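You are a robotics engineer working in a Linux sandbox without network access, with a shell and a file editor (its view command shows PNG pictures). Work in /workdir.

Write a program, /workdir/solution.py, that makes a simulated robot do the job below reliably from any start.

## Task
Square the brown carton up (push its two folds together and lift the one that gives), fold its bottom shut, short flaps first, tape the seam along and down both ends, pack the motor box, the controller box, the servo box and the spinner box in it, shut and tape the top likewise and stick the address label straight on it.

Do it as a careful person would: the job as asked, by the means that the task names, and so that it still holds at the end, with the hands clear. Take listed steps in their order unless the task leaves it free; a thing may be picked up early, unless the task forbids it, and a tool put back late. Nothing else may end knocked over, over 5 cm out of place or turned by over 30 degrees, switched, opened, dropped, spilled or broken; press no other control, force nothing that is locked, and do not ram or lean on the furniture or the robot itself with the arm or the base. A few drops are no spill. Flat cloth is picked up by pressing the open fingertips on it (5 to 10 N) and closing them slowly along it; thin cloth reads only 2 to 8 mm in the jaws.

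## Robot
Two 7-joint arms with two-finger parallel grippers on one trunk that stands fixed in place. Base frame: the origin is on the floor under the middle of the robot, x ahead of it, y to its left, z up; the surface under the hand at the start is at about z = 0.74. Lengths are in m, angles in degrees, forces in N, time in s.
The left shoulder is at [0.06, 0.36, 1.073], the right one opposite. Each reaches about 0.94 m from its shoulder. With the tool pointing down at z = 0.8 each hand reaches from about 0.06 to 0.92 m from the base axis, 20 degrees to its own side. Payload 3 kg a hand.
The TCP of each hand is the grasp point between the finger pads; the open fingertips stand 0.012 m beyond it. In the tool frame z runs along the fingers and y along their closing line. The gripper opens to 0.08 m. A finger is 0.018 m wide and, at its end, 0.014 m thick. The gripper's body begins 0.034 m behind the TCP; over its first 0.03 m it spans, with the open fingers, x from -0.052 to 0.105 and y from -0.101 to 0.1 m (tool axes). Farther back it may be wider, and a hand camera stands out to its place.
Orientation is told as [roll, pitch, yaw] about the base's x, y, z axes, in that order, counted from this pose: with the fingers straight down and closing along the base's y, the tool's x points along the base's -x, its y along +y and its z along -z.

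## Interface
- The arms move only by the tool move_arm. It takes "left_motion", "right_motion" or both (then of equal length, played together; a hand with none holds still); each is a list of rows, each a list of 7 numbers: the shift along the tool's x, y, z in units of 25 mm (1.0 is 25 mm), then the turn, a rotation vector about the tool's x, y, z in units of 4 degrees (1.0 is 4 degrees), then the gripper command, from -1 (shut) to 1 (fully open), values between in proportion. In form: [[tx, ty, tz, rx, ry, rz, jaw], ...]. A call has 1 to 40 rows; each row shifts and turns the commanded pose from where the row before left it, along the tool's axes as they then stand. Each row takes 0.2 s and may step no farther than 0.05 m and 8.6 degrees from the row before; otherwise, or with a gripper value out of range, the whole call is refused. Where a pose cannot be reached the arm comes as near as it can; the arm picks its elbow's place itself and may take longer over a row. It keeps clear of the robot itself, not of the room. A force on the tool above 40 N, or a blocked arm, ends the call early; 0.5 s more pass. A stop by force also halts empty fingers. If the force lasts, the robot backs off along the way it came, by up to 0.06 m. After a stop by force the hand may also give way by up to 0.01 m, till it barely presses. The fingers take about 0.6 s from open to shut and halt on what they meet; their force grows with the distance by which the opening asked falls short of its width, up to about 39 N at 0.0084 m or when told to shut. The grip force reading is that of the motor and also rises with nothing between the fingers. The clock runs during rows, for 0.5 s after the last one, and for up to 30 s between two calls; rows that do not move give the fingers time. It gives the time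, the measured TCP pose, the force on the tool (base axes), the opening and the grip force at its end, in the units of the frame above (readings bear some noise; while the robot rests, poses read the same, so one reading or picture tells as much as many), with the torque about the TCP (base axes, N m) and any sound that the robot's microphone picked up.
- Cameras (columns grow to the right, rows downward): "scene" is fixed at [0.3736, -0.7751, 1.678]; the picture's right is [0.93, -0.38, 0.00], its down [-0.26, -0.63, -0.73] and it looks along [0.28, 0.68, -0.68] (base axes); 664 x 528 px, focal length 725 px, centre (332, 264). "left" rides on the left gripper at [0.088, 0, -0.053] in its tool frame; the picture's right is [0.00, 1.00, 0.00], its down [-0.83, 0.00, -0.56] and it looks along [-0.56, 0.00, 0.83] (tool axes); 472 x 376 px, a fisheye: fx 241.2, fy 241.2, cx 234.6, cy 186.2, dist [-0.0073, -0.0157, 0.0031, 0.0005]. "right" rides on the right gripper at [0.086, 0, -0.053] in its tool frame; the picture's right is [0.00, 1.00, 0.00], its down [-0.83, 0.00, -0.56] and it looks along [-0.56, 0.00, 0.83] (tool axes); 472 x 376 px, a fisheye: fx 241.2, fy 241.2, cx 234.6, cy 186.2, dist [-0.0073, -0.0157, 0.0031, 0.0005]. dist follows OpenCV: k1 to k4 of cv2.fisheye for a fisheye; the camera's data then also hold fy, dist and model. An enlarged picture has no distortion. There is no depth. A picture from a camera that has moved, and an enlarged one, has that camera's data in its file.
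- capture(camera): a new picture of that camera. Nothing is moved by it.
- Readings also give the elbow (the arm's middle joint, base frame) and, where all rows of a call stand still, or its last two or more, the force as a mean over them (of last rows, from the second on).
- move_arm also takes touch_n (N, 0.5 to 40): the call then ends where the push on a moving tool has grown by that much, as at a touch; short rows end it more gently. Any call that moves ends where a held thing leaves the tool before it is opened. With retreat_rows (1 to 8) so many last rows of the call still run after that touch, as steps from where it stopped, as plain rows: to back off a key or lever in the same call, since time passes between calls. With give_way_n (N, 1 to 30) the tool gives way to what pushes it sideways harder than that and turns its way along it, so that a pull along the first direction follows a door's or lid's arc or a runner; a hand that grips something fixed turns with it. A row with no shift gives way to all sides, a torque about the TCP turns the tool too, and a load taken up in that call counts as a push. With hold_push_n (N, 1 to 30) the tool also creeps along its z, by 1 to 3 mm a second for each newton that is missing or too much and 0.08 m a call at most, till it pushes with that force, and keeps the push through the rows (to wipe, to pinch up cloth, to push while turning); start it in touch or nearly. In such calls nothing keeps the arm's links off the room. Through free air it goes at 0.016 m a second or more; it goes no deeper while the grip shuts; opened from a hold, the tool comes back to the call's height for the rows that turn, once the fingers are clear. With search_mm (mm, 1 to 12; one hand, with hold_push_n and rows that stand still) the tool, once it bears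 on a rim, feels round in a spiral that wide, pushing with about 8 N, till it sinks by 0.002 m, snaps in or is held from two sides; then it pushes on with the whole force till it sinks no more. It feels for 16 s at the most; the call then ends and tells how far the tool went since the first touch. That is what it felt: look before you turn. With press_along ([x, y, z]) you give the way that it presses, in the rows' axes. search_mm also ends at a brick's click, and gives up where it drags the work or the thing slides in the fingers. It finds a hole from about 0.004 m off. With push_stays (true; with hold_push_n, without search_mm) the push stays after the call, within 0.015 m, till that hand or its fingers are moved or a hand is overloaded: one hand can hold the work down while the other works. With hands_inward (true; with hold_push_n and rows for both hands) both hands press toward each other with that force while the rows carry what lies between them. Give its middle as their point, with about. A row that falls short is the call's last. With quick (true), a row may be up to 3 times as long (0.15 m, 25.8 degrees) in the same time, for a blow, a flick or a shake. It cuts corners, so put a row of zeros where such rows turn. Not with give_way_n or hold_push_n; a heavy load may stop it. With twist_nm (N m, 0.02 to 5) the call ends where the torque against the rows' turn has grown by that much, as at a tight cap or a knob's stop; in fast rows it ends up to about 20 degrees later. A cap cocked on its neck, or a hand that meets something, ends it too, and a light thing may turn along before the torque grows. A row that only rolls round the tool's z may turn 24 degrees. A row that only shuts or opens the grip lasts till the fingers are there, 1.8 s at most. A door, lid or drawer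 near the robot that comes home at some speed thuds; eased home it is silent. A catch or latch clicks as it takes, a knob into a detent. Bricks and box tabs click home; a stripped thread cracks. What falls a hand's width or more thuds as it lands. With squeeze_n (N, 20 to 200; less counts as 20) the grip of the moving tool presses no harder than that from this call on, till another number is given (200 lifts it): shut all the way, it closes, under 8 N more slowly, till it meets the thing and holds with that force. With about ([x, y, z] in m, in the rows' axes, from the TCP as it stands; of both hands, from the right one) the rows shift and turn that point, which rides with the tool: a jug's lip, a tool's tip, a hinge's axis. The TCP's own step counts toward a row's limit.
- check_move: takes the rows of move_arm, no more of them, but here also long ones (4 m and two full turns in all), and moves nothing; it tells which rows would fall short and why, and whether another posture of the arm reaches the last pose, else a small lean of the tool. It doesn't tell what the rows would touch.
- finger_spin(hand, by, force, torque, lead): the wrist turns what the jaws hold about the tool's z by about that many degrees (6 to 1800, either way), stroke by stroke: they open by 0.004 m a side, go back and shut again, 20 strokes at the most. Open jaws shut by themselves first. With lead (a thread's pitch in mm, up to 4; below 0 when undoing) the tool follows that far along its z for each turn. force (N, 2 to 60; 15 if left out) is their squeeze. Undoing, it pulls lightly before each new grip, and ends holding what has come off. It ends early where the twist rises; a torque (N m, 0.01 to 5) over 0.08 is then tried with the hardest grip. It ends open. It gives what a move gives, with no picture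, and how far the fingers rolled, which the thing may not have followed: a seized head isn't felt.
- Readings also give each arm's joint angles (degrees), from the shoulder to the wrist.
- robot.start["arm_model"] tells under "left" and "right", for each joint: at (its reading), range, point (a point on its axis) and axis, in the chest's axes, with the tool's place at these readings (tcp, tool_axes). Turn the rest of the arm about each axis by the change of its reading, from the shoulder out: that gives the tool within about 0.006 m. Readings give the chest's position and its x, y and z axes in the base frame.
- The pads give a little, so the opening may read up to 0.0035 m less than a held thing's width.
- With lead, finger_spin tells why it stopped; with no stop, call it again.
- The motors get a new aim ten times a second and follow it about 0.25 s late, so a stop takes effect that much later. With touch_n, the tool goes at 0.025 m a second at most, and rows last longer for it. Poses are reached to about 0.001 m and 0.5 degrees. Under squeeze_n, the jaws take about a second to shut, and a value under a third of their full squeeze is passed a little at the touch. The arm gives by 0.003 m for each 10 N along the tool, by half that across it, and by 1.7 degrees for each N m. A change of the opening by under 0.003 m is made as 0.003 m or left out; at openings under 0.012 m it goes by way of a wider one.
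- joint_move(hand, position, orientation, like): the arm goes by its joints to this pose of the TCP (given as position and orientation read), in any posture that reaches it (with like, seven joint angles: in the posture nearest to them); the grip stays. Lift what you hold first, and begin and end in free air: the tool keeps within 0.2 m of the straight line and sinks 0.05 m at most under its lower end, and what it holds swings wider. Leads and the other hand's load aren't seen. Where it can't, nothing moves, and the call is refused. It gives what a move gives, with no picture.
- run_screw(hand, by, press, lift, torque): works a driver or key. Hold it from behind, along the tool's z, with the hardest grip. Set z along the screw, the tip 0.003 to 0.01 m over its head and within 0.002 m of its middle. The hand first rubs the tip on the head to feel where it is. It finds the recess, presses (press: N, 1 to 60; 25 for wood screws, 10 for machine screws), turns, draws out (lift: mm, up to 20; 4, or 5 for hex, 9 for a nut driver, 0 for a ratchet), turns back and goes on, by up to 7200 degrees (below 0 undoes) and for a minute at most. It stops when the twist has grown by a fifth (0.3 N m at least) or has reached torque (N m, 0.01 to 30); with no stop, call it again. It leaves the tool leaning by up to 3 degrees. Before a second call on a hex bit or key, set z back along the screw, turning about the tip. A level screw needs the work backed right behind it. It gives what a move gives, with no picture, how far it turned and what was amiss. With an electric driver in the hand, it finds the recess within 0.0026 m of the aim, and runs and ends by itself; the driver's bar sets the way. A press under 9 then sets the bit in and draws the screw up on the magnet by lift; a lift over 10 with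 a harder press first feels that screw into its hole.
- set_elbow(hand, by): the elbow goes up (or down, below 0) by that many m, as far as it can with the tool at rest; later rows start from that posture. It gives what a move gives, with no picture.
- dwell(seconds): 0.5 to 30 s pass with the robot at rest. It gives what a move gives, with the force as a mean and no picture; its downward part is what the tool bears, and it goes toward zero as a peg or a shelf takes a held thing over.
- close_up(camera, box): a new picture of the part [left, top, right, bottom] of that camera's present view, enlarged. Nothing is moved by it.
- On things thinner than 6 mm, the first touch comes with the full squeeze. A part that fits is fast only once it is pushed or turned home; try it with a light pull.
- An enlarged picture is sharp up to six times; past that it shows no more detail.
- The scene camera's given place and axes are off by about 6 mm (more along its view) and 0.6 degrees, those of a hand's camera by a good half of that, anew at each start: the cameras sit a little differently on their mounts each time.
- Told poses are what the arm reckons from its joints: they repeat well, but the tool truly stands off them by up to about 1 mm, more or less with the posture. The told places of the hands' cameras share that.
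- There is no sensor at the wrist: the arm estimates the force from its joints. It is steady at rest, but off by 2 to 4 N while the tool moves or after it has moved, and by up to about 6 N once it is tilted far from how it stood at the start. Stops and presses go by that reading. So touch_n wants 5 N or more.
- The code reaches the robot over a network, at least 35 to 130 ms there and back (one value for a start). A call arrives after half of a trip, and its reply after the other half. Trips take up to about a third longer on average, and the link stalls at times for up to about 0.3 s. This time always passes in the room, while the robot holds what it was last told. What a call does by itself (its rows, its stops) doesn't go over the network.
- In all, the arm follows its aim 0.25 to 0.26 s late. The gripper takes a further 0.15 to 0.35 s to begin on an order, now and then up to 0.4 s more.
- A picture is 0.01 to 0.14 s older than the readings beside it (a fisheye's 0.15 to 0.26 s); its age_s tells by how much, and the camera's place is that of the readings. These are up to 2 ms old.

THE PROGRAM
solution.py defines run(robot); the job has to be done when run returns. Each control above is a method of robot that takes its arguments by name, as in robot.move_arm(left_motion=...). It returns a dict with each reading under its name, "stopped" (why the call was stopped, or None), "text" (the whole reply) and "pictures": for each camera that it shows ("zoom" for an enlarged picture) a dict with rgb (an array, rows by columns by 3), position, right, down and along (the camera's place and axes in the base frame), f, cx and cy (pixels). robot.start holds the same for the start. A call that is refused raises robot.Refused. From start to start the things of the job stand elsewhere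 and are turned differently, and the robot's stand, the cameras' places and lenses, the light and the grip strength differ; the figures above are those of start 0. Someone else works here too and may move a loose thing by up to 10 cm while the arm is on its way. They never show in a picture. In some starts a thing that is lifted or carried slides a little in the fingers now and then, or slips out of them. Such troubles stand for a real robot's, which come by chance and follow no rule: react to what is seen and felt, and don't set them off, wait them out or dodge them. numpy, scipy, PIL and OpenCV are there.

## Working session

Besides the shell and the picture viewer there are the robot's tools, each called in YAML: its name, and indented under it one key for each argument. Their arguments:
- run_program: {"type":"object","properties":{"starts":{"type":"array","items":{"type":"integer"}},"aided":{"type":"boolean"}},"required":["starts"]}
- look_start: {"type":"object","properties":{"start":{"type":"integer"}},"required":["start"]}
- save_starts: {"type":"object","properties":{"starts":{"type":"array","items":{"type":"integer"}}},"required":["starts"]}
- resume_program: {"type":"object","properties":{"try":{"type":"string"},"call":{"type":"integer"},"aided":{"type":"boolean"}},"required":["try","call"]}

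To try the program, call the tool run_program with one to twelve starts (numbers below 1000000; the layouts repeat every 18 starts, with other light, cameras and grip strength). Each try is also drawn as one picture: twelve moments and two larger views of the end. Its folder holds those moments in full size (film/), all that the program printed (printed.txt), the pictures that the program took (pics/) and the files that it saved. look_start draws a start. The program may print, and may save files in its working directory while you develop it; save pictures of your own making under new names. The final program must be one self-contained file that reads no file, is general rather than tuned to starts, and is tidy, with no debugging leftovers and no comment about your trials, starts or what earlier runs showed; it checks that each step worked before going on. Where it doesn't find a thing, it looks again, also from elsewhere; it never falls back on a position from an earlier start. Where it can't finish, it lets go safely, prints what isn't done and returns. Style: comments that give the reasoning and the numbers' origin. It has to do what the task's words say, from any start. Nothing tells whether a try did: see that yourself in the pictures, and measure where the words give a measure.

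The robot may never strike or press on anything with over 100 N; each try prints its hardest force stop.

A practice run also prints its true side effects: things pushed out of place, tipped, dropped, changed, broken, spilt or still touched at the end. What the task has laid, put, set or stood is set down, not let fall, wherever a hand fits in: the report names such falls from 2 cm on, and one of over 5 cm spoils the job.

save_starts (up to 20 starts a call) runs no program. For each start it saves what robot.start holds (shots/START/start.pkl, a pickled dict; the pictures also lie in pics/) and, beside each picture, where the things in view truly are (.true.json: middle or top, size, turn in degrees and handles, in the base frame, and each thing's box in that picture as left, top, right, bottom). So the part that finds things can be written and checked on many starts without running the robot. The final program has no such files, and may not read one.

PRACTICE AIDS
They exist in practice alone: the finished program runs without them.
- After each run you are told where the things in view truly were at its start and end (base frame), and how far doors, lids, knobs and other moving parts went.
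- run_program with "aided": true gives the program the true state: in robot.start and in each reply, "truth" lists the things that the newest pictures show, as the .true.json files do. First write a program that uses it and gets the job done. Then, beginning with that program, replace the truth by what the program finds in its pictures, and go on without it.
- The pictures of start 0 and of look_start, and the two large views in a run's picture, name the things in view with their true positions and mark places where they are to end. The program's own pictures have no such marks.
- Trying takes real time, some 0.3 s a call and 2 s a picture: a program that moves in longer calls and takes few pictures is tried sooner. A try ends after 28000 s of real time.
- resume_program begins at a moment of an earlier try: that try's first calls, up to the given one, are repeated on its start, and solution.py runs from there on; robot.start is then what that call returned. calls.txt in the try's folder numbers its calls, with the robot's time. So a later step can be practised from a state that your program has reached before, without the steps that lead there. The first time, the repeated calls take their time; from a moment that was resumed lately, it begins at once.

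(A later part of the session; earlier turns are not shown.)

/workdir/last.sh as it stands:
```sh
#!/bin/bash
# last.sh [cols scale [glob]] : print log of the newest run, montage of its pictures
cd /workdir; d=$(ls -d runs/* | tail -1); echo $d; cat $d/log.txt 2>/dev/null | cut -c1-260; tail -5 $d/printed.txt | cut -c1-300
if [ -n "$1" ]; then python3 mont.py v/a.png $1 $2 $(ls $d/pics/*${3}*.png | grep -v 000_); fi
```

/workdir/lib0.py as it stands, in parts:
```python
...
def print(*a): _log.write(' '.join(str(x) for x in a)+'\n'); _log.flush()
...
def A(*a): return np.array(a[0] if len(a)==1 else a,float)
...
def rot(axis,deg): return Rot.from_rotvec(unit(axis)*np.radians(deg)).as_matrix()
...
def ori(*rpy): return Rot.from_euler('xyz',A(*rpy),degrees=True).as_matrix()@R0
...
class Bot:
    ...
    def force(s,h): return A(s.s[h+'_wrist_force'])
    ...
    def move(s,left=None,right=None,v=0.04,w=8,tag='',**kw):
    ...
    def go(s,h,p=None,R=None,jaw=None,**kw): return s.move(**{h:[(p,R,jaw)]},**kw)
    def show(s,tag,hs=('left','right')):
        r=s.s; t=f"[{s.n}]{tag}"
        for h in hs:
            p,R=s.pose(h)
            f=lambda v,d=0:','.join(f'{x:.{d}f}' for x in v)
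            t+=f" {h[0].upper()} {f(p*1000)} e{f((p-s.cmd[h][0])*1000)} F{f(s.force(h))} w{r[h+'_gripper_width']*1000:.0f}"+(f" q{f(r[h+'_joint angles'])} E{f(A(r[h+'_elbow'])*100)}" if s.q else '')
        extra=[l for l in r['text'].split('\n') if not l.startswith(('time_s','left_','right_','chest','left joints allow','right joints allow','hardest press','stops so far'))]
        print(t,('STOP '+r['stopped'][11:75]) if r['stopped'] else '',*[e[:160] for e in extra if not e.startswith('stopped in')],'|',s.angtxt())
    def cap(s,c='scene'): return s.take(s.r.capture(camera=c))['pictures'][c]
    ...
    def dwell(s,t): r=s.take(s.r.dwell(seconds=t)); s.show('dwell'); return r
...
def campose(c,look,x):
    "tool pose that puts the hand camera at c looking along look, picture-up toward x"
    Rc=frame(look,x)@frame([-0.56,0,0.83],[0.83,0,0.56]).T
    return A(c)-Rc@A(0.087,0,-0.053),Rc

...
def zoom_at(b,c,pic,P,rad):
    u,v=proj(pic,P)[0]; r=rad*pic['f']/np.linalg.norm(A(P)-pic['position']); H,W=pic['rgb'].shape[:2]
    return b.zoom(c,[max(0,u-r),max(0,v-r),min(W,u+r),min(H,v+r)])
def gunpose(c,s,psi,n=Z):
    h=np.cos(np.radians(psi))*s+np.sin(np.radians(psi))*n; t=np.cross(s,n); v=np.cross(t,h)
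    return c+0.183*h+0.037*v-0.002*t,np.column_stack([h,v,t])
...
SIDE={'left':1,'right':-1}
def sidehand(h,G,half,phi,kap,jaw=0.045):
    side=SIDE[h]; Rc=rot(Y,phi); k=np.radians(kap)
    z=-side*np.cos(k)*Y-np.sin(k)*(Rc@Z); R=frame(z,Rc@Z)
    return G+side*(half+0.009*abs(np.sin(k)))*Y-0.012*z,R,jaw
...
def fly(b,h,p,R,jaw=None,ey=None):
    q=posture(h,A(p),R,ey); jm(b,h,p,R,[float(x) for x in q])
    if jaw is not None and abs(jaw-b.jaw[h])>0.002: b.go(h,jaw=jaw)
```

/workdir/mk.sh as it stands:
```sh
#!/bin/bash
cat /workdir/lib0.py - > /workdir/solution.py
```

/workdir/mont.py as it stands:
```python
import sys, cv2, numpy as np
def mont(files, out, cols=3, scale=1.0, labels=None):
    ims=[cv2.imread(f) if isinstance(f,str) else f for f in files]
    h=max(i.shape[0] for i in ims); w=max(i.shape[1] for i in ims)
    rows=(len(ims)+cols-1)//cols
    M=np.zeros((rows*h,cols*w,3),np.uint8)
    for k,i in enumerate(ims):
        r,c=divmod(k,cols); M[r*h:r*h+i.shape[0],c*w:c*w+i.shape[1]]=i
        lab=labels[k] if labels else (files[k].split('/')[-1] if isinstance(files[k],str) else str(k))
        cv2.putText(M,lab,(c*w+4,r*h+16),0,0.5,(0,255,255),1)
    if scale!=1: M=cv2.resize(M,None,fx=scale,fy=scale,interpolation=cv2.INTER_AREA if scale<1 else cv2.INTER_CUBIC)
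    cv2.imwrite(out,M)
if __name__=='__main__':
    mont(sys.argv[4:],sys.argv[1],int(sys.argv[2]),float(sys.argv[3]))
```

```bash
cd /workdir; sed -n '/^def run/,$p' runs/009_start15/solution.py | head -40; cat runs/009_start15/log.txt | cut -c1-220 | head -30; sed -n '/^def run/,$p' runs/010_start15/solution.py | head -40
```

```text
def run(robot):
    b=Bot(robot); sc=b.s['pictures']['scene']; out=[]
    g=b.truth['red tape gun']; H=A(g['handles'][0]); u=rot(Z,g['yaw'])@X; v=np.cross(Z,u)
    R=ori(0,0,g['yaw']); G=H+0.05*u
    b.go('right',G+0.12*Z,R,0.06); out.append(b.cap('right'));out.append(b.zoom('right',[135,110,335,310]))
    b.go('right',G+0.002*Z,v=0.02); b.move(right=[(None,None,0)]*5); print(b.s['text'])
    out.append(b.cap('right'))
    b.go('right',G+0.01*Z,v=0.005); b.dwell(1); show_truth(b,'gun')
    b.go('right',G+0.1*Z,v=0.02); b.dwell(1); show_truth(b,'gun'); print(b.s['text'])
    b.go('right',[0.55,-0.1,1.0],ori(0,0,60),v=0.03,w=6); b.dwell(1);show_truth(b,'gun')
    b.cap('scene'); show_truth(b,'gun')
    p,R=b.pose('right'); out.append((p,R,zoom_at(b,'scene',sc,p-0.06*R[:,0],0.17)))
    out.append((p,R,zoom_at(b,'scene',sc,p-0.17*R[:,0]-0.03*R[:,1],0.05)))
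    pickle.dump(out,open('gun.pkl','wb'))
[1] R 617,-452,890 e1,0,1 F0,0,0 w60.2  | kb=0 kt=0 kw=178 fb=0 lb=0 lw=2 C557,-14,742 y-97 t0
[4] R 616,-452,771 e1,0,0 F-0,-2,0 w60.2  | kb=0 kt=0 kw=178 lb=0 rb=0 rt=0 rw=2 C557,-14,742 y-97 t0
[5] R 616,-452,771 e0,-0,0 F1,-1,2 w21.8  | kb=0 kt=0 kw=178 lb=0 rb=0 rt=0 rw=2 C557,-14,742 y-97 t0
time_s: 6.7
left_position: [0.4748, 0.2792, 1.0781]
left_orientation: [0.0, 0.0, 0.0]
left_wrist_force: [0.6, -0.1, 0.5]
left_mean force: [0.59, -0.1, 0.55]
left_torque: [0.03, 0.04, 0.03]
left_gripper_width: 0.08
left_grasp_force: 0.1
left_joint angles: [4.3, -22.2, 6.3, 140.7, 2.7, 61.3, 8.8]
left_elbow: [0.0161, 0.3541, 1.397]
right_position: [0.616, -0.4525, 0.771]
right_orientation: [-0.1, 0.0, 35.0]
right_wrist_force: [0.9, -0.8, 2.1]
right_mean force: [0.46, -0.83, -0.88]
right_torque: [-0.29, 0.62, 0.03]
right_gripper_width: 0.0218
right_grasp_force: 39.4
right_joint angles: [-5.6, 33.0, -3.4, 122.5, 4.4, 24.6, -47.5]
right_elbow: [0.3001, -0.3879, 1.293]
right joints allow a turn about the tool's z of: [200.0, -200.0]
chest position: [-0.0, -0.0001, 1.0731]
chest axes: [[1.0, 0.0, 0.0], [0.0, 1.0, 0.0], [0.0, 0.0, 1.0]]
[7] R 616,-452,777 e-0,0,-2 F0,-1,-6 w21.8  | kb=0 kt=0 kw=178 lb=0 lw=2 rt=0 rw=2 C557,-14,742 y-97 t0
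[8]dwell L 475,279,1078 e-0,0,0 F1,-0,1 w80.0 R 616,-452,778 e-0,-0,-1 F2,0,-5 w21.8  | kb=0 kt=0 kw=178 lb=0 lw=2 rt=0 rw=2 C557,-14,742 y-97 t0
       {'name': 'red tape gun', 'centre': [0.641, -0.414, 0.776], 'size': [0.307, 0.125, 0.058], 'yaw': 35.0, 'tilt': 0, 'foot_top_z': [0.746, 0.806], 'handles': [[0.575, -0.482, 0.777]]}
[9] R 615,-453,869 e-1,-0,-0 F1,-0,-5 w21.8  | kb=0 kt=0 kw=178 lb=0 lw=2 rt=0 rw=2 C557,-14,742 y-97 t0
[10]dwell L 475,279,1078 e-0,0,0 F-0,-1,0 w80.0 R 615,-453,869 e-1,-0,-0 F1,0,-6 w21.8  | kb=0 kt=0 kw=178 lb=0 lw=2 rt=0 rw=2 C557,-14,742 y-97 t0
def run(robot):
    b=Bot(robot); s=-X; y=-0.2; top=0.7525
    b.go('right',*gunpose(A(0.63,y,top+0.06),s,70),v=0.03,w=6); joints(b,'right')
    b.go('left',[0.56,0.03,0.85],ori(0,0,90),0.06); b.go('left',[0.56,0.03,0.775]); b.go('left',[0.56,0.03,0.757],v=0.005)
    def look(c):
        sc=b.cap('scene') if not hasattr(b,'sc') else b.sc; b.sc=sc
        zoom_at(b,'scene',sc,c,0.13)
    def g(x,h,psi,**k):
        b.go('right',*gunpose(A(x,y,top+0.012+h),s,psi),**k); print('    T',b.s['right_torque'])
    for h in (0.01,0.004,0.002,0,-0.002,-0.004,-0.006): g(0.63,h,70,v=0.005)
    look(A(0.57,y,0.76))
    for x in (0.62,0.6,0.56,0.52): g(x,-0.006,70,v=0.005)
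    look(A(0.57,y,0.76))
    for h in (0,0.01,0.02): g(0.52,h,70,v=0.005)
    look(A(0.57,y,0.76))
    for psi in (90,110,120,130,140): g(0.52,0.02,psi,w=3)
    look(A(0.57,y,0.76))
    g(0.52,0.06,140,v=0.005)
    g(0.5,0.08,70,w=4)
    look(A(0.57,y,0.76))
```

```bash
cd /workdir; ./mk.sh <<'E'
def run(robot):
    b=Bot(robot); b.q=False
    M=A(0.527,-0.08,0.912)
    def hp(h,u,z,k=40):
        return sidehand(h,M+z*Z,0.077-u,0,k,0.06)
    fly(b,'left',M+0.04*Y+0.11*Z,ori(0,0,-90),0.08)
    fly(b,'right',*hp('right',-0.04,0.07))
    for z in (0.05,0.03,0.015,0.01): b.go('left',M+0.04*Y+z*Z,v=0.01)
    for u,z in((-0.01,0.05),(0.005,0.05),(0.015,0.047),(0.025,0.04),(0.03,0.03),(0.035,0.02),(0.04,0.01),(0.04,0.004)):
        b.move(right=[hp('right',u,z)],v=0.01)
        if b.s['stopped'] or abs(b.force('right')).max()>25: break
    b.cap('scene')
    b.go('left',M+0.04*Y+0.11*Z)
    b.cap('scene')
    b.move(right=[hp('right',0.03,0.03),hp('right',0,0.06),hp('right',-0.05,0.07)],v=0.01)
    b.cap('scene')
E
```

```text
(no output)
```

resume_program:
  try: "024_start15"
  call: 89
  aided: true

```text
start 15: the program ran to its end; ended at 164 s after 21 calls; force stops 0; side effects: none; picture: runs/025_start15/film.png
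truly, at the start (base frame, m): brown carton middle [0.557, -0.014, 0.742], turned -97.0 degrees; motor box middle [0.553, 0.176, 0.759], turned 133.0 degrees; brown carton inside top [0.515, -0.009, 0.818], turned -97.0 degrees; controller box middle [0.615, 0.366, 0.752], turned 172.0 degrees; servo box middle [0.74, 0.17, 0.755], turned 126.0 degrees; spinner box middle [0.753, 0.278, 0.76], turned 90.0 degrees; address label middle [0.868, 0.314, 0.815], turned -92.0 degrees; brown carton back wall middle [0.538, -0.163, 0.751], turned to 178.0 degrees (shut 90.0, open 0.0); brown carton back top flap middle [0.624, -0.174, 0.751], turned to 0.0 degrees (shut 90.0, open 0.0); brown carton back bottom flap middle [0.452, -0.152, 0.751], turned to 0.0 degrees (shut 90.0, open 0.0); brown carton front top flap middle [0.643, -0.025, 0.742], turned to 0.0 degrees (shut 90.0, open 0.0); brown carton left wall middle [0.561, 0.021, 0.748], turned to 2.0 degrees (shut 90.0, open 0.0); brown carton front bottom flap middle [0.471, -0.003, 0.742], turned to 0.0 degrees (shut 90.0, open 0.0); brown carton left top flap middle [0.643, 0.01, 0.748], turned to 0.0 degrees (shut 90.0, open 0.0); brown carton left bottom flap middle [0.48, 0.031, 0.748], turned to 0.0 degrees (shut 90.0, open 0.0); red tape gun middle [0.641, -0.413, 0.769], turned 35.0 degrees
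truly, at the end (base frame, m): brown carton middle [0.526, -0.115, 0.864], turned 0.0 degrees; motor box middle [0.553, 0.176, 0.759], turned 133.0 degrees; brown carton inside top [0.526, -0.038, 0.906], turned 0.0 degrees; controller box middle [0.615, 0.366, 0.752], turned 172.0 degrees; servo box middle [0.74, 0.17, 0.755], turned 126.0 degrees; spinner box middle [0.753, 0.278, 0.76], turned 90.0 degrees; address label middle [0.868, 0.314, 0.815], turned -92.0 degrees; brown carton front bottom flap middle [0.526, -0.114, 0.95], turned to 1.3 degrees (shut 90.0, open 0.0); brown carton back bottom flap middle [0.532, 0.038, 0.95], turned to 1.2 degrees (shut 90.0, open 0.0); brown carton left bottom flap middle [0.453, -0.039, 0.922], turned to 69.3 degrees (shut 90.0, open 0.0); brown carton right bottom flap middle [0.606, -0.037, 0.923], turned to 67.4 degrees (shut 90.0, open 0.0); brown carton back wall middle [0.532, 0.038, 0.864], turned to 92.3 degrees (shut 90.0, open 0.0); brown carton left wall middle [0.417, -0.038, 0.864], turned to 87.7 degrees (shut 90.0, open 0.0); brown carton right wall middle [0.641, -0.039, 0.864], turned to 87.7 degrees (shut 90.0, open 0.0); brown carton front top flap middle [0.526, -0.115, 0.778], turned to -0.6 degrees (shut 90.0, open 0.0); brown carton left top flap middle [0.417, -0.038, 0.782], turned to 0.0 degrees (shut 90.0, open 0.0)
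truly, parts that move: brown carton back wall turns from 90 (shut) to 0 (open) degrees: 178 at the start, 92.3 to 178 on the way, 92.3 at the end; brown carton back top flap turns from 90 (shut) to 0 (open) degrees: 0 at the start, 0 to 3.8 on the way, 3.3 at the end; brown carton back bottom flap turns from 90 (shut) to 0 (open) degrees: 0 at the start, -1.4 to 1.3 on the way, 1.2 at the end; brown carton front top flap turns from 90 (shut) to 0 (open) degrees: 0 at the start, -0.6 to 0.8 on the way, -0.6 at the end; brown carton left wall turns from 90 (shut) to 0 (open) degrees: 2 at the start, 2 to 87.7 on the way, 87.7 at the end; brown carton front bottom flap turns from 90 (shut) to 0 (open) degrees: 0 at the start, -1.4 to 6.3 on the way, 1.3 at the end; brown carton left top flap turns from 90 (shut) to 0 (open) degrees: 0 at the start, 0 to 0 on the way, 0 at the end; brown carton left bottom flap turns from 90 (shut) to 0 (open) degrees: 0 at the start, 0 to 90 on the way, 69.3 at the end
```

```bash
cd /workdir; ./last.sh 3 0.7
```

```text
runs/025_start15
[1]jm L 527,-40,1022 e0,0,0 F-1,0,0 w50  | fb=-1 lb=67 lw=87 rb=67 C=525,-155,864,y0,t90
[2] L 527,-40,1022 e-0,0,0 F-2,1,0 w80  | 
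[3]jm R 527,-212,990 e0,0,0 F-2,0,-1 w80  | ft=1
[4] R 527,-212,990 e0,-0,-0 F-2,0,-1 w60  | 
[5] L 527,-40,962 e-0,-0,-0 F0,-1,2 w80  | 
[6] L 527,-40,942 e0,0,0 F0,-2,4 w80  | lb=74 rb=75 C=526,-154,864,y0,t90
[7] L 527,-40,928 e0,0,1 F0,-2,4 w80  | kt=1 lb=86 rb=86
[8] L 527,-40,922 e0,0,0 F1,-1,4 w79  | lb=90 rb=90
[9] R 527,-182,970 e-0,0,-0 F0,-2,0 w60  | 
[10] R 527,-167,970 e0,-0,1 F-2,-4,-1 w60  | fb=3
[11] R 527,-158,967 e0,-1,1 F-0,-4,0 w60  | kt=3 fb=6 ft=0 C=526,-148,865,y0,t90
[12] R 527,-147,960 e-0,-0,1 F-1,-4,1 w60  | C=526,-137,865,y0,t90
[13] R 527,-142,950 e-0,-1,0 F-0,-5,0 w60  | kt=4 fb=4 C=526,-129,864,y0,t90
[14] R 527,-137,940 e0,-0,0 F-1,-5,1 w60  | fb=3 C=526,-123,864,y0,t90
[15] R 527,-133,931 e0,-1,2 F1,-7,2 w60  | kb=1 kt=3 C=526,-118,864,y0,t90
[16] R 527,-133,925 e0,-1,1 F-1,-4,2 w60  | C=526,-117,864,y0,t90
[18] L 526,-39,1022 e-1,1,-0 F1,-1,0 w80  | fb=1 ft=-1 lb=69 lw=88 rb=67 C=526,-115,864,y0,t90
[20] R 527,-222,990 e-0,-0,0 F-1,1,-1 w60  | 
```

```bash
cd /workdir
./mk.sh <<'E'
def run(robot):
    b=Bot(robot); b.q=False
    M=A(0.527,-0.08,0.912)
    def hp(h,u,z,k=40):
        return sidehand(h,M+z*Z,0.077-u,0,k,0.06)
    fly(b,'left',M+0.045*Y+0.11*Z,ori(0,0,-90),0.08)
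    fly(b,'right',*hp('right',-0.04,0.07))
    for z in (0.05,0.01,-0.005,-0.018): b.go('left',M+0.045*Y+z*Z,v=0.01)
    for u,z in((-0.01,0.061),(0.005,0.06),(0.012,0.057),(0.022,0.05),(0.033,0.04),(0.04,0.03),(0.045,0.02),(0.048,0.008)):
        b.move(right=[hp('right',u,z)],v=0.01)
        if b.s['stopped'] or abs(b.force('right')).max()>25: break
    b.cap('scene')
    b.go('left',M+0.045*Y+0.11*Z)
    b.cap('scene')
    b.move(right=[hp('right',0.03,0.03),hp('right',0,0.06),hp('right',-0.05,0.07)],v=0.01)
    b.cap('scene')
E
```

```text
(no output)
```

resume_program:
  try: "024_start15"
  call: 89
  aided: true

```text
start 15: the program ran to its end; ended at 164 s after 21 calls; force stops 0; side effects: none; picture: runs/026_start15/film.png
truly, at the start (base frame, m): brown carton middle [0.557, -0.014, 0.742], turned -97.0 degrees; motor box middle [0.553, 0.176, 0.759], turned 133.0 degrees; brown carton inside top [0.515, -0.009, 0.818], turned -97.0 degrees; controller box middle [0.615, 0.366, 0.752], turned 172.0 degrees; servo box middle [0.74, 0.17, 0.755], turned 126.0 degrees; spinner box middle [0.753, 0.278, 0.76], turned 90.0 degrees; address label middle [0.868, 0.314, 0.815], turned -92.0 degrees; brown carton back wall middle [0.538, -0.163, 0.751], turned to 178.0 degrees (shut 90.0, open 0.0); brown carton back top flap middle [0.624, -0.174, 0.751], turned to 0.0 degrees (shut 90.0, open 0.0); brown carton back bottom flap middle [0.452, -0.152, 0.751], turned to 0.0 degrees (shut 90.0, open 0.0); brown carton front top flap middle [0.643, -0.025, 0.742], turned to 0.0 degrees (shut 90.0, open 0.0); brown carton left wall middle [0.561, 0.021, 0.748], turned to 2.0 degrees (shut 90.0, open 0.0); brown carton front bottom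 flap middle [0.471, -0.003, 0.742], turned to 0.0 degrees (shut 90.0, open 0.0); brown carton left top flap middle [0.643, 0.01, 0.748], turned to 0.0 degrees (shut 90.0, open 0.0); brown carton left bottom flap middle [0.48, 0.031, 0.748], turned to 0.0 degrees (shut 90.0, open 0.0); red tape gun middle [0.641, -0.413, 0.769], turned 35.0 degrees
truly, at the end (base frame, m): brown carton middle [0.527, -0.158, 0.864], turned 0.0 degrees; motor box middle [0.553, 0.176, 0.759], turned 133.0 degrees; brown carton inside top [0.527, -0.081, 0.906], turned 0.0 degrees; controller box middle [0.615, 0.366, 0.752], turned 172.0 degrees; servo box middle [0.74, 0.17, 0.755], turned 126.0 degrees; spinner box middle [0.753, 0.278, 0.76], turned 90.0 degrees; address label middle [0.868, 0.314, 0.815], turned -92.0 degrees; brown carton back bottom flap middle [0.533, -0.004, 0.95], turned to -1.4 degrees (shut 90.0, open 0.0); brown carton front bottom flap middle [0.527, -0.131, 0.939], turned to 44.3 degrees (shut 90.0, open 0.0); brown carton right bottom flap middle [0.604, -0.08, 0.912], turned to 83.9 degrees (shut 90.0, open 0.0); brown carton left bottom flap middle [0.456, -0.083, 0.909], turned to 88.6 degrees (shut 90.0, open 0.0); brown carton back wall middle [0.533, -0.004, 0.864], turned to 92.6 degrees (shut 90.0, open 0.0); brown carton left wall middle [0.418, -0.081, 0.864], turned to 87.4 degrees (shut 90.0, open 0.0); brown carton right wall middle [0.642, -0.081, 0.864], turned to 87.4 degrees (shut 90.0, open 0.0); brown carton front top flap middle [0.527, -0.157, 0.778], turned to 1.9 degrees (shut 90.0, open 0.0); brown carton back top flap middle [0.533, -0.004, 0.778], turned to -0.3 degrees (shut 90.0, open 0.0)
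truly, parts that move: brown carton back wall turns from 90 (shut) to 0 (open) degrees: 178 at the start, 92.5 to 178 on the way, 92.6 at the end; brown carton back top flap turns from 90 (shut) to 0 (open) degrees: 0 at the start, -0.3 to 0 on the way, -0.3 at the end; brown carton back bottom flap turns from 90 (shut) to 0 (open) degrees: 0 at the start, -1.7 to 0.5 on the way, -1.4 at the end; brown carton front top flap turns from 90 (shut) to 0 (open) degrees: 0 at the start, 0 to 2.6 on the way, 1.9 at the end; brown carton left wall turns from 90 (shut) to 0 (open) degrees: 2 at the start, 2 to 87.5 on the way, 87.4 at the end; brown carton front bottom flap turns from 90 (shut) to 0 (open) degrees: 0 at the start, -1.4 to 86 on the way, 44.3 at the end; brown carton left top flap turns from 90 (shut) to 0 (open) degrees: 0 at the start, 0 to 0 on the way, 0 at the end; brown carton left bottom flap turns from 90 (shut) to 0 (open) degrees: 0 at the start, 0 to 112.6 on the way, 88.6 at the end
```

```bash
cd /workdir; ./last.sh 3 0.7
```

```text
runs/026_start15
[1]jm L 527,-35,1022 e0,0,0 F-2,0,1 w50  | fb=-1 lb=67 lw=87 rb=67 C=525,-155,864,y0,t90
[2] L 526,-35,1022 e-0,0,0 F-2,0,1 w80  | 
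[3]jm R 527,-211,990 e0,0,0 F-1,-0,-1 w80  | ft=1
[4] R 527,-212,990 e-0,-1,0 F-1,0,-2 w60  | 
[5] L 527,-35,963 e0,0,1 F-1,-1,2 w80  | 
[6] L 527,-35,923 e0,0,1 F-0,-1,6 w80  | lb=90 rb=90 C=527,-154,864,y0,t90
[7] L 527,-35,909 e0,0,2 F-1,-1,6 w80  | lb=104 rb=102
[8] L 528,-36,901 e1,-0,7 F-1,1,15 w80  | lb=112 rb=109 C=527,-155,864,y0,t90
[9] R 526,-182,980 e-1,-0,-1 F-1,-2,-1 w60  | 
[10] R 527,-168,980 e-0,-1,-0 F-1,-2,-1 w60  | fb=2
[11] R 526,-162,977 e-1,-2,1 F-0,-4,1 w60  | fb=8 C=527,-154,864,y0,t90
[12] R 527,-153,972 e-0,-3,2 F-2,-6,5 w60  | fb=16 lb=113 rb=110 C=527,-153,864,y0,t90
[13] R 527,-141,963 e-0,-2,4 F1,-6,7 w60  | fb=29 lw=88
[14] R 527,-134,955 e0,-2,5 F-0,-5,11 w60  | fb=41 lb=112
[15] R 527,-128,946 e0,-1,6 F1,-2,13 w60  | fb=60 rb=109 C=527,-154,864,y0,t90
[16] R 527,-125,931 e0,-1,3 F2,-3,8 w60  | kb=-2 fb=86 ft=3 lb=113 rb=110 C=527,-156,864,y0,t90
[18] L 527,-35,1023 e0,0,1 F0,-1,2 w80  | kb=-1 ft=2 lb=90 lw=87 rb=89 C=527,-155,864,y0,t90
[20] R 527,-223,990 e-0,-1,0 F-1,1,-2 w60  | fb=44 lb=89 rb=84 C=527,-158,864,y0,t90
```

```bash
cd /workdir
grep -n "" runs/026_start15/calls.txt | tail -8
./mk.sh <<'E'
def run(robot):
    b=Bot(robot); b.q=False
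    M=A(0.529,-0.08,0.912)
    def hp(h,u,z,k=40):
        return sidehand(h,M+z*Z,0.077-u,0,k,0.06)
    b.go('right',b.cmd['right'][0]-0.004*Z,v=0.003)
    b.go('left',M+0.15*Y+0.13*Z)
    fly(b,'left',*hp('left',-0.04,0.07))
    for u,z in((-0.01,0.061),(0.005,0.06),(0.012,0.057),(0.022,0.05),(0.033,0.038),(0.04,0.025),(0.045,0.014),(0.048,0.005)):
        b.move(left=[hp('left',u,z)],v=0.01)
    b.cap('scene')
    b.move(**{h:[hp(h,0.03,0.03),hp(h,0,0.06),hp(h,-0.06,0.09)] for h in SIDE},v=0.015)
    b.q=True
    g=b.known['red tape gun'] if 'red tape gun' in b.known else None
    H=A(0.575,-0.481,0.769); u=rot(Z,35)@X; G=H+0.05*u
    fly(b,'right',G+0.12*Z,ori(0,0,35),0.06)
    R=ori(0,-25,0); P=M-0.07*X-0.012*R[:,2]+0.0038*Z
    fly(b,'left',P+0.08*Z,R,0.08); b.q=False
    for z in (0.045,0.03,0.015,0.005,0,-0.003,-0.005): b.go('left',P+z*Z,v=0.01)
    b.go('right',G+0.002*Z,v=0.02); b.go('right',jaw=0); b.dwell(0.5); b.go('right',G+0.15*Z,v=0.02)
    b.q=True
    fly(b,'right',*gunpose(M+0.16*X+0.0*Z,Z,20,X))
    b.cap('scene');b.cap('left');b.cap('right')
E
```

```text
103:103 157.3 s move_arm
104:104 158.3 s move_arm
105:105 159.3 s move_arm
106:106 159.4 s capture
107:107 160.8 s move_arm
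108:108 160.9 s capture
109:109 164.3 s move_arm
110:110 164.4 s capture
```

resume_program:
  try: "026_start15"
  call: 107
  aided: true

```text
start 15: the program ran to its end; ended at 206 s after 32 calls; force stops 0; side effects: parcel back bottom is still touched; parcel front bottom is still touched; parcel gun is still touched; picture: runs/027_start15/film.png
truly, at the start (base frame, m): brown carton middle [0.557, -0.014, 0.742], turned -97.0 degrees; motor box middle [0.553, 0.176, 0.759], turned 133.0 degrees; brown carton inside top [0.515, -0.009, 0.818], turned -97.0 degrees; controller box middle [0.615, 0.366, 0.752], turned 172.0 degrees; servo box middle [0.74, 0.17, 0.755], turned 126.0 degrees; spinner box middle [0.753, 0.278, 0.76], turned 90.0 degrees; address label middle [0.868, 0.314, 0.815], turned -92.0 degrees; brown carton back wall middle [0.538, -0.163, 0.751], turned to 178.0 degrees (shut 90.0, open 0.0); brown carton back top flap middle [0.624, -0.174, 0.751], turned to 0.0 degrees (shut 90.0, open 0.0); brown carton back bottom flap middle [0.452, -0.152, 0.751], turned to 0.0 degrees (shut 90.0, open 0.0); brown carton front top flap middle [0.643, -0.025, 0.742], turned to 0.0 degrees (shut 90.0, open 0.0); brown carton left wall middle [0.561, 0.021, 0.748], turned to 2.0 degrees (shut 90.0, open 0.0); brown carton front bottom flap middle [0.471, -0.003, 0.742], turned to 0.0 degrees (shut 90.0, open 0.0); brown carton left top flap middle [0.643, 0.01, 0.748], turned to 0.0 degrees (shut 90.0, open 0.0); brown carton left bottom flap middle [0.48, 0.031, 0.748], turned to 0.0 degrees (shut 90.0, open 0.0); red tape gun middle [0.641, -0.413, 0.769], turned 35.0 degrees
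truly, at the end (base frame, m): brown carton middle [0.527, -0.154, 0.864], turned 0.0 degrees; motor box middle [0.553, 0.176, 0.759], turned 133.0 degrees; brown carton inside top [0.527, -0.078, 0.906], turned 0.0 degrees; controller box middle [0.615, 0.366, 0.752], turned 172.0 degrees; servo box middle [0.74, 0.17, 0.755], turned 126.0 degrees; spinner box middle [0.753, 0.278, 0.76], turned 90.0 degrees; address label middle [0.868, 0.314, 0.815], turned -92.0 degrees; brown carton left bottom flap middle [0.456, -0.079, 0.908], turned to 89.7 degrees (shut 90.0, open 0.0); red tape gun middle [0.787, -0.08, 1.023], turned 178.0 degrees; brown carton left wall middle [0.418, -0.078, 0.864], turned to 87.5 degrees (shut 90.0, open 0.0); brown carton front bottom flap middle [0.527, -0.116, 0.912], turned to 89.6 degrees (shut 90.0, open 0.0); brown carton back bottom flap middle [0.533, -0.039, 0.912], turned to 90.0 degrees (shut 90.0, open 0.0); brown carton back wall middle [0.533, -0.001, 0.864], turned to 92.5 degrees (shut 90.0, open 0.0); brown carton right bottom flap middle [0.604, -0.076, 0.908], turned to 89.7 degrees (shut 90.0, open 0.0); brown carton left top flap middle [0.418, -0.078, 0.781], turned to 0.0 degrees (shut 90.0, open 0.0); brown carton back top flap middle [0.533, -0.002, 0.778], turned to 1.2 degrees (shut 90.0, open 0.0)
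truly, parts that move: brown carton back wall turns from 90 (shut) to 0 (open) degrees: 178 at the start, 92.5 to 178 on the way, 92.5 at the end; brown carton back top flap turns from 90 (shut) to 0 (open) degrees: 0 at the start, 0 to 1.6 on the way, 1.2 at the end; brown carton back bottom flap turns from 90 (shut) to 0 (open) degrees: 0 at the start, -1.7 to 90.3 on the way, 90 at the end; brown carton front top flap turns from 90 (shut) to 0 (open) degrees: 0 at the start, 0 to 3 on the way, 1.3 at the end; brown carton left wall turns from 90 (shut) to 0 (open) degrees: 2 at the start, 2 to 87.5 on the way, 87.5 at the end; brown carton front bottom flap turns from 90 (shut) to 0 (open) degrees: 0 at the start, -1.4 to 90.3 on the way, 89.6 at the end; brown carton left top flap turns from 90 (shut) to 0 (open) degrees: 0 at the start, 0 to 0 on the way, 0 at the end; brown carton left bottom flap turns from 90 (shut) to 0 (open) degrees: 0 at the start, 0 to 112.6 on the way, 89.7 at the end
```

```bash
cd /workdir; ./last.sh 2 0.8
```

```text
runs/027_start15
[1] R 527,-123,928 e-0,1,1 F-2,-1,12 w60  | kb=-1 fb=90 ft=2 lb=90 lw=87 rb=90 C=527,-155,864,y0,t90
[2] L 530,68,1042 e1,-2,0 F-0,-1,1 w80  | ft=1
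[3]jm L 529,52,990 e0,0,0 F0,-3,1 w80  | ft=2
[4] L 529,52,990 e-0,0,0 F0,-3,1 w60  | 
[5] L 529,22,980 e0,0,-0 F1,-2,-0 w60  | 
[6] L 529,8,980 e0,1,-0 F1,1,1 w60  | kb=6
[7] L 530,2,978 e1,2,1 F1,1,3 w60  | kb=11 C=527,-156,864,y0,t90
[8] L 530,-7,972 e1,3,2 F1,4,6 w60  | kb=20 ft=3 C=527,-157,864,y0,t90
[9] L 530,-20,961 e1,1,3 F0,0,10 w60  | kb=35
[10] L 530,-29,950 e1,-1,5 F0,-2,12 w60  | kb=54 ft=2 C=527,-156,864,y0,t90
[11] L 530,-34,937 e1,-1,4 F2,-5,11 w60  | kb=76 C=527,-155,864,y0,t90
[12] L 530,-36,928 e1,-0,4 F-0,-2,11 w60  | kb=90 C=527,-156,864,y0,t90
[14] L 529,72,1009 e-0,-0,-1 F1,-3,0 w60 R 528,-232,1007 e-1,-0,-3 F-1,0,-2 w60  | kb=45 kt=2 fb=53 ft=1 lb=89 lw=88 rb=89 C=527,-154,864,y0,t90
[15]jm R 616,-453,889 e0,0,0 F0,-1,0 w60 q-8,18,-2,124,1,38,-45 E23,-39,135  | 
[16]jm L 454,-80,1007 e0,0,0 F-0,-1,-1 w60 q49,6,2,126,-34,37,77 E13,27,138  | 
[17] L 454,-80,1006 e0,0,-0 F-0,-1,-1 w80 q49,6,2,126,-34,37,77 E13,27,138  | 
[18] L 454,-80,972 e0,-0,0 F1,-2,1 w80  | 
[19] L 454,-80,957 e0,-0,1 F-0,-2,2 w80  | kb=54
[20] L 454,-81,945 e0,-1,4 F0,-3,8 w79  | kb=68 fb=64
[21] L 454,-81,937 e-0,-1,5 F2,-2,12 w79  | kb=78 fb=76
[22] L 454,-81,933 e0,-1,6 F0,-1,13 w79  | kb=84 fb=82 lb=90 rb=90
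[23] L 454,-82,930 e0,-2,7 F-1,-1,14 w79  | kb=88 fb=87
[24] L 454,-82,929 e-0,-2,7 F-0,-2,15 w78  | kb=90 fb=89
[25] R 615,-452,771 e-1,0,-0 F1,-1,1 w60  | fb=90
[26] R 615,-452,771 e-1,0,-0 F-0,-0,-0 w22  | 
[27]dwell L 454,-82,929 e-0,-2,7 F-0,-2,14 w78 R 615,-452,771 e-1,0,-0 F-0,1,-0 w22  | 
[28] R 615,-452,918 e-1,0,-1 F1,-1,-5 w22  | 
[29]jm R 786,-81,1071 e0,0,0 F-1,-0,-4 w22 q6,45,1,75,92,85,79 E34,-33,124  | 
```

View /workdir/v/a.png

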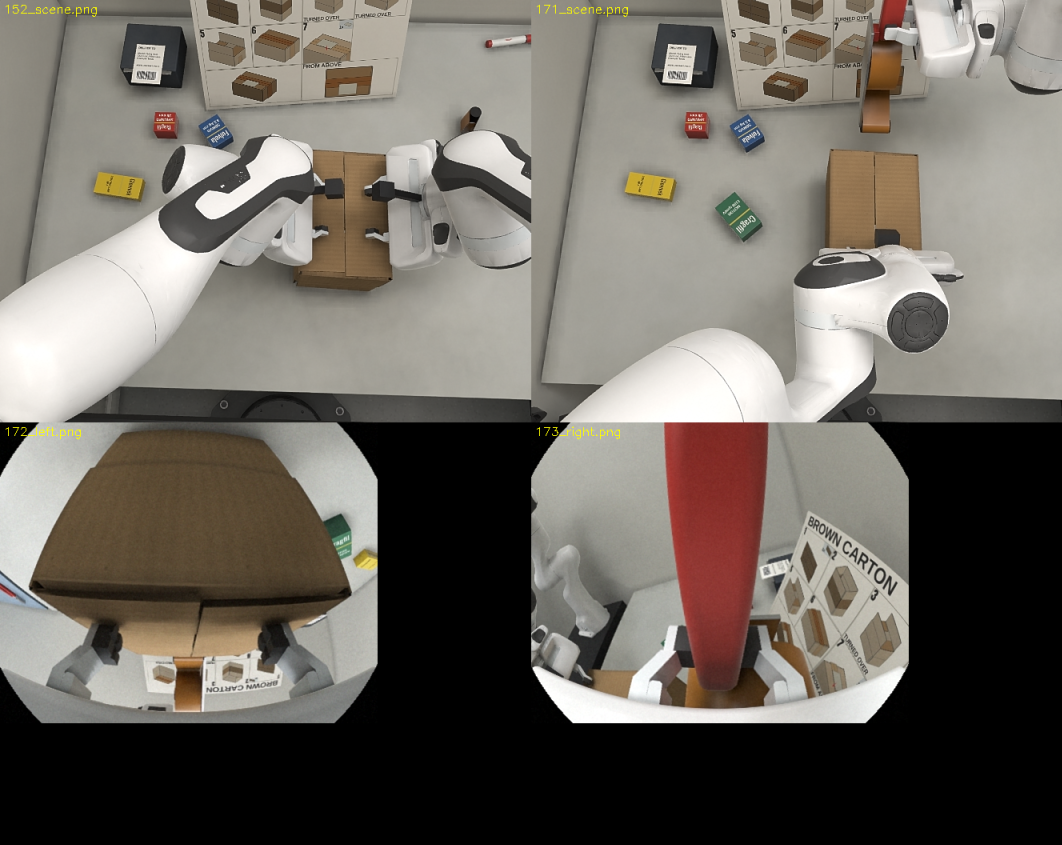

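```bash
cd /workdir; tail -1 runs/027_start15/calls.txt
./mk.sh <<'E'
def run(robot):
    b=Bot(robot); b.q=False
    b.cmd['left']=(b.cmd['left'][0]-0.007*Z,b.cmd['left'][1])
    E=A(0.6435,-0.0775,0.914); r=0.012
    sc=b.cap('scene')
    def g(c,a,**k):
        b.go('right',*gunpose(c,-X,a),**k); print('      T',b.s['right_torque'])
    for d in (0.02,0.004,0,-0.002,-0.004): g(E+(r+d)*X-0.065*Z,110,v=0.01)
    for z in (-0.05,-0.03,-0.01,0): g(E+(r-0.004)*X+z*Z,110,v=0.005)
    zoom_at(b,'scene',sc,E,0.12)
    for t in (20,45,70,90): g(E+(r-0.004)*(rot(Y,-t)@X),110-t*20/90,v=0.005,w=3)
    for x in (0.02,0.05,0.08): g(E+(r-0.004)*Z-x*X,90,v=0.005)
    zoom_at(b,'scene',sc,E,0.12); print(b.truth.keys())
E
```

```text
139 205.7 s capture
```

resume_program:
  try: "027_start15"
  call: 139
  aided: true

```text
start 15: the program ran to its end; ended at 227 s after 19 calls; force stops 0; side effects: parcel back bottom is still touched; parcel front bottom is still touched; parcel gun is still touched; picture: runs/028_start15/film.png
truly, at the start (base frame, m): brown carton middle [0.557, -0.014, 0.742], turned -97.0 degrees; motor box middle [0.553, 0.176, 0.759], turned 133.0 degrees; brown carton inside top [0.515, -0.009, 0.818], turned -97.0 degrees; controller box middle [0.615, 0.366, 0.752], turned 172.0 degrees; servo box middle [0.74, 0.17, 0.755], turned 126.0 degrees; spinner box middle [0.753, 0.278, 0.76], turned 90.0 degrees; address label middle [0.868, 0.314, 0.815], turned -92.0 degrees; brown carton back wall middle [0.538, -0.163, 0.751], turned to 178.0 degrees (shut 90.0, open 0.0); brown carton back top flap middle [0.624, -0.174, 0.751], turned to 0.0 degrees (shut 90.0, open 0.0); brown carton back bottom flap middle [0.452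, -0.152, 0.751], turned to 0.0 degrees (shut 90.0, open 0.0); brown carton front top flap middle [0.643, -0.025, 0.742], turned to 0.0 degrees (shut 90.0, open 0.0); brown carton left wall middle [0.561, 0.021, 0.748], turned to 2.0 degrees (shut 90.0, open 0.0); brown carton front bottom flap middle [0.471, -0.003, 0.742], turned to 0.0 degrees (shut 90.0, open 0.0); brown carton left top flap middle [0.643, 0.01, 0.748], turned to 0.0 degrees (shut 90.0, open 0.0); brown carton left bottom flap middle [0.48, 0.031, 0.748], turned to 0.0 degrees (shut 90.0, open 0.0); red tape gun middle [0.641, -0.413, 0.769], turned 35.0 degrees
truly, at the end (base frame, m): brown carton middle [0.526, -0.156, 0.864], turned -1.0 degrees; motor box middle [0.553, 0.176, 0.759], turned 133.0 degrees; brown carton inside top [0.527, -0.079, 0.906], turned -1.0 degrees; controller box middle [0.615, 0.366, 0.752], turned 172.0 degrees; servo box middle [0.74, 0.17, 0.755], turned 126.0 degrees; spinner box middle [0.753, 0.278, 0.76], turned 90.0 degrees; address label middle [0.868, 0.314, 0.815], turned -92.0 degrees; red tape gun middle [0.64, -0.081, 1.07], turned -1.0 degrees; brown carton front bottom flap middle [0.526, -0.118, 0.912], turned to 89.7 degrees (shut 90.0, open 0.0); brown carton back bottom flap middle [0.532, -0.04, 0.912], turned to 90.3 degrees (shut 90.0, open 0.0); brown carton back wall middle [0.532, -0.002, 0.864], turned to 91.9 degrees (shut 90.0, open 0.0); brown carton right bottom flap middle [0.603, -0.079, 0.908], turned to 90.0 degrees (shut 90.0, open 0.0); brown carton back top flap middle [0.532, -0.003, 0.778], turned to 1.2 degrees (shut 90.0, open 0.0); brown carton right wall middle [0.641, -0.08, 0.864], turned to 88.1 degrees (shut 90.0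, open 0.0); leaflet middle [0.917, -0.003, 0.873], turned -84.0 degrees
truly, parts that move: brown carton back wall turns from 90 (shut) to 0 (open) degrees: 178 at the start, 91.9 to 178 on the way, 91.9 at the end; brown carton back top flap turns from 90 (shut) to 0 (open) degrees: 0 at the start, -0.6 to 1.6 on the way, 1.2 at the end; brown carton back bottom flap turns from 90 (shut) to 0 (open) degrees: 0 at the start, -1.4 to 90.3 on the way, 90.3 at the end; brown carton front top flap turns from 90 (shut) to 0 (open) degrees: 0 at the start, 0 to 0 on the way, 0 at the end; brown carton left wall turns from 90 (shut) to 0 (open) degrees: 2 at the start, 2 to 87.5 on the way, 87.5 at the end; brown carton front bottom flap turns from 90 (shut) to 0 (open) degrees: 0 at the start, 0 to 90.3 on the way, 89.7 at the end; brown carton left top flap turns from 90 (shut) to 0 (open) degrees: 0 at the start, 0 to 0 on the way, 0 at the end; brown carton left bottom flap turns from 90 (shut) to 0 (open) degrees: 0 at the start, 0 to 90 on the way, 89.7 at the end
```

```bash
cd /workdir; ./last.sh 2 0.8 zoom
```

```text
runs/028_start15
[2] R 773,-80,1009 e0,-1,0 F-2,-0,-4 w22  | kb=90 kt=1 fb=90 rb=90 C=527,-154,864,y0,t90
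      T [-0.42, 0.07, -0.12]
[3] R 757,-80,1009 e-0,-0,1 F-1,-0,-4 w22  | 
      T [-0.32, 0.13, 0.11]
[4] R 753,-80,1009 e0,-0,1 F0,-0,-4 w22  | 
      T [-0.16, 0.21, 0.26]
[5] R 751,-80,1009 e0,-0,1 F-0,-1,-5 w22  | 
      T [-0.19, 0.2, 0.2]
[6] R 750,-80,1009 e1,-1,1 F2,1,-4 w22  | 
      T [-0.3, -0.12, 0.34]
[7] R 750,-80,1024 e1,-1,1 F0,1,-5 w22  | 
      T [-0.28, -0.06, 0.13]
[8] R 750,-80,1044 e1,-1,1 F-0,-1,-6 w22  | 
      T [-0.13, -0.06, -0.07]
[9] R 750,-80,1064 e1,-1,1 F-1,-0,-5 w22  | 
      T [-0.23, -0.01, 0.03]
[10] R 750,-80,1074 e1,-0,0 F-0,-1,-6 w22  | 
      T [0.04, -0.04, -0.15]
[12] R 737,-80,1084 e1,-0,1 F1,-1,-4 w22  | 
      T [-0.34, 0.02, 0.18]
[13] R 718,-80,1093 e1,-0,-0 F1,-0,-4 w22  | 
      T [-0.52, 0.01, 0.27]
[14] R 698,-80,1102 e1,-1,1 F0,-0,-4 w22  | 
      T [-0.27, 0.1, 0.16]
[15] R 681,-80,1106 e0,-1,1 F2,-0,-2 w22  | 
      T [-0.45, -0.28, 0.12]
[16] R 664,-81,1109 e3,-1,4 F8,-1,2 w23  heard: rip | 
      T [-0.23, -1.13, -0.01]
[17] R 634,-81,1108 e3,-1,3 F9,-0,2 w26  | 
      T [-0.29, -1.36, 0.12]
[18] R 605,-82,1109 e4,-2,4 F9,-1,1 w29  | C=526,-156,864,y-1,t90
      T [-0.37, -1.79, 0.09]
dict_keys(['brown carton', 'motor box', 'brown carton inside', 'controller box', 'servo box', 'spinner box', 'address label', 'red tape gun', 'brown carton front bottom flap', 'brown carton back bottom flap', 'brown carton back wall', 'brown carton right botto
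```

View /workdir/v/a.png

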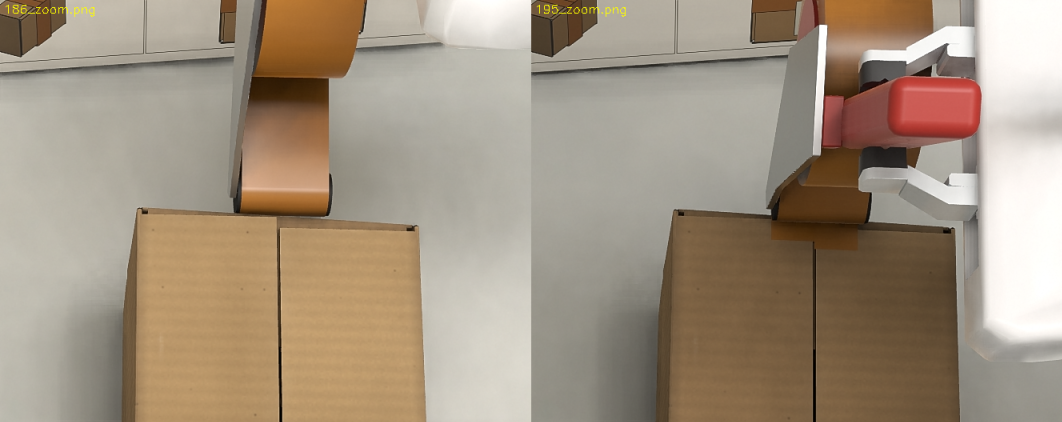

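```bash
cd /workdir
./mk.sh <<'E'
def run(robot):
    b=Bot(robot); b.q=False
    b.cmd['left']=(b.cmd['left'][0]-0.007*Z,b.cmd['left'][1])
    E=A(0.6435,-0.0775,0.914); r=0.012
    sc=b.cap('scene')
    def g(c,a,**k):
        b.verbose=False; b.go('right',*gunpose(c,-X,a),**k); b.verbose=True
        b.show(f" c{((c-E)*1000).round()} Ty{b.s['right_torque'][1]} w{b.s['right_gripper_width']}",['right'])
    for d in (0.02,0.004,0,-0.003,-0.006): g(E+(r+d)*X-0.07*Z,95,v=0.01)
    for d,z in ((-0.006,-0.06),(-0.008,-0.06),(-0.008,-0.05),(-0.01,-0.05),(-0.01,-0.04),(-0.013,-0.04),(-0.013,-0.03),(-0.013,-0.02),(-0.013,-0.01),(-0.005,-0.01),(0.005,-0.01),(0.015,0.01),(0.02,0.04)): g(E+(r+d)*X+z*Z,95,v=0.005)
    b.go('left',b.cmd['left'][0]+0.1*Z)
    fly(b,'left',*campose(E+A(0.06,0.25,0.03),A(-0.06,-0.25,-0.06),Z))
    pic=b.cap('left'); zoom_at(b,'left',pic,E,0.12)
E
```

```text
(no output)
```

resume_program:
  try: "027_start15"
  call: 139
  aided: true

```text
start 15: the program ran to its end; ended at 229 s after 23 calls; force stops 1, the hardest at 40 N; side effects: parcel left bottom is still touched; parcel front bottom is still touched; parcel gun is still touched; parcel back bottom is still touched; picture: runs/029_start15/film.png
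truly, at the start (base frame, m): brown carton middle [0.557, -0.014, 0.742], turned -97.0 degrees; motor box middle [0.553, 0.176, 0.759], turned 133.0 degrees; brown carton inside top [0.515, -0.009, 0.818], turned -97.0 degrees; controller box middle [0.615, 0.366, 0.752], turned 172.0 degrees; servo box middle [0.74, 0.17, 0.755], turned 126.0 degrees; spinner box middle [0.753, 0.278, 0.76], turned 90.0 degrees; address label middle [0.868, 0.314, 0.815], turned -92.0 degrees; brown carton back wall middle [0.538, -0.163, 0.751], turned to 178.0 degrees (shut 90.0, open 0.0); brown carton back top flap middle [0.624, -0.174, 0.751], turned to 0.0 degrees (shut 90.0, open 0.0); brown carton back bottom flap middle [0.452, -0.152, 0.751], turned to 0.0 degrees (shut 90.0, open 0.0); brown carton front top flap middle [0.643, -0.025, 0.742], turned to 0.0 degrees (shut 90.0, open 0.0); brown carton left wall middle [0.561, 0.021, 0.748], turned to 2.0 degrees (shut 90.0, open 0.0); brown carton front bottom flap middle [0.471, -0.003, 0.742], turned to 0.0 degrees (shut 90.0, open 0.0); brown carton left top flap middle [0.643, 0.01, 0.748], turned to 0.0 degrees (shut 90.0, open 0.0); brown carton left bottom flap middle [0.48, 0.031, 0.748], turned to 0.0 degrees (shut 90.0, open 0.0); red tape gun middle [0.641, -0.413, 0.769], turned 35.0 degrees
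truly, at the end (base frame, m): brown carton middle [0.571, -0.121, 0.864], turned 9.0 degrees; motor box middle [0.553, 0.176, 0.759], turned 133.0 degrees; brown carton inside top [0.559, -0.045, 0.906], turned 9.0 degrees; controller box middle [0.615, 0.366, 0.752], turned 172.0 degrees; servo box middle [0.74, 0.17, 0.755], turned 126.0 degrees; spinner box middle [0.753, 0.278, 0.76], turned 90.0 degrees; address label middle [0.868, 0.314, 0.815], turned -92.0 degrees; brown carton back bottom flap middle [0.559, -0.003, 0.926], turned to 68.5 degrees (shut 90.0, open 0.0); brown carton left bottom flap middle [0.489, -0.057, 0.903], turned to 97.4 degrees (shut 90.0, open 0.0); red tape gun middle [0.742, -0.078, 1.088], turned -178.0 degrees; brown carton back wall middle [0.554, 0.032, 0.864], turned to 92.6 degrees (shut 90.0, open 0.0); brown carton front bottom flap middle [0.565, -0.083, 0.913], turned to 88.3 degrees (shut 90.0, open 0.0); brown carton left wall middle [0.452, -0.062, 0.864], turned to 87.4 degrees (shut 90.0, open 0.0); brown carton right bottom flap middle [0.635, -0.031, 0.907], turned to 91.1 degrees (shut 90.0, open 0.0); brown carton back top flap middle [0.554, 0.028, 0.778], turned to 6.2 degrees (shut 90.0, open 0.0); brown carton left top flap middle [0.452, -0.062, 0.781], turned to 0.0 degrees (shut 90.0, open 0.0)
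truly, parts that move: brown carton back wall turns from 90 (shut) to 0 (open) degrees: 178 at the start, 92.5 to 178 on the way, 92.6 at the end; brown carton back top flap turns from 90 (shut) to 0 (open) degrees: 0 at the start, 0 to 6.2 on the way, 6.2 at the end; brown carton back bottom flap turns from 90 (shut) to 0 (open) degrees: 0 at the start, 0 to 90 on the way, 68.5 at the end; brown carton front top flap turns from 90 (shut) to 0 (open) degrees: 0 at the start, 0 to 0 on the way, 0 at the end; brown carton left wall turns from 90 (shut) to 0 (open) degrees: 2 at the start, 2 to 87.5 on the way, 87.4 at the end; brown carton front bottom flap turns from 90 (shut) to 0 (open) degrees: 0 at the start, 0 to 89.6 on the way, 88.3 at the end; brown carton left top flap turns from 90 (shut) to 0 (open) degrees: 0 at the start, 0 to 0 on the way, 0 at the end; brown carton left bottom flap turns from 90 (shut) to 0 (open) degrees: 0 at the start, 0 to 97.5 on the way, 97.4 at the end
```

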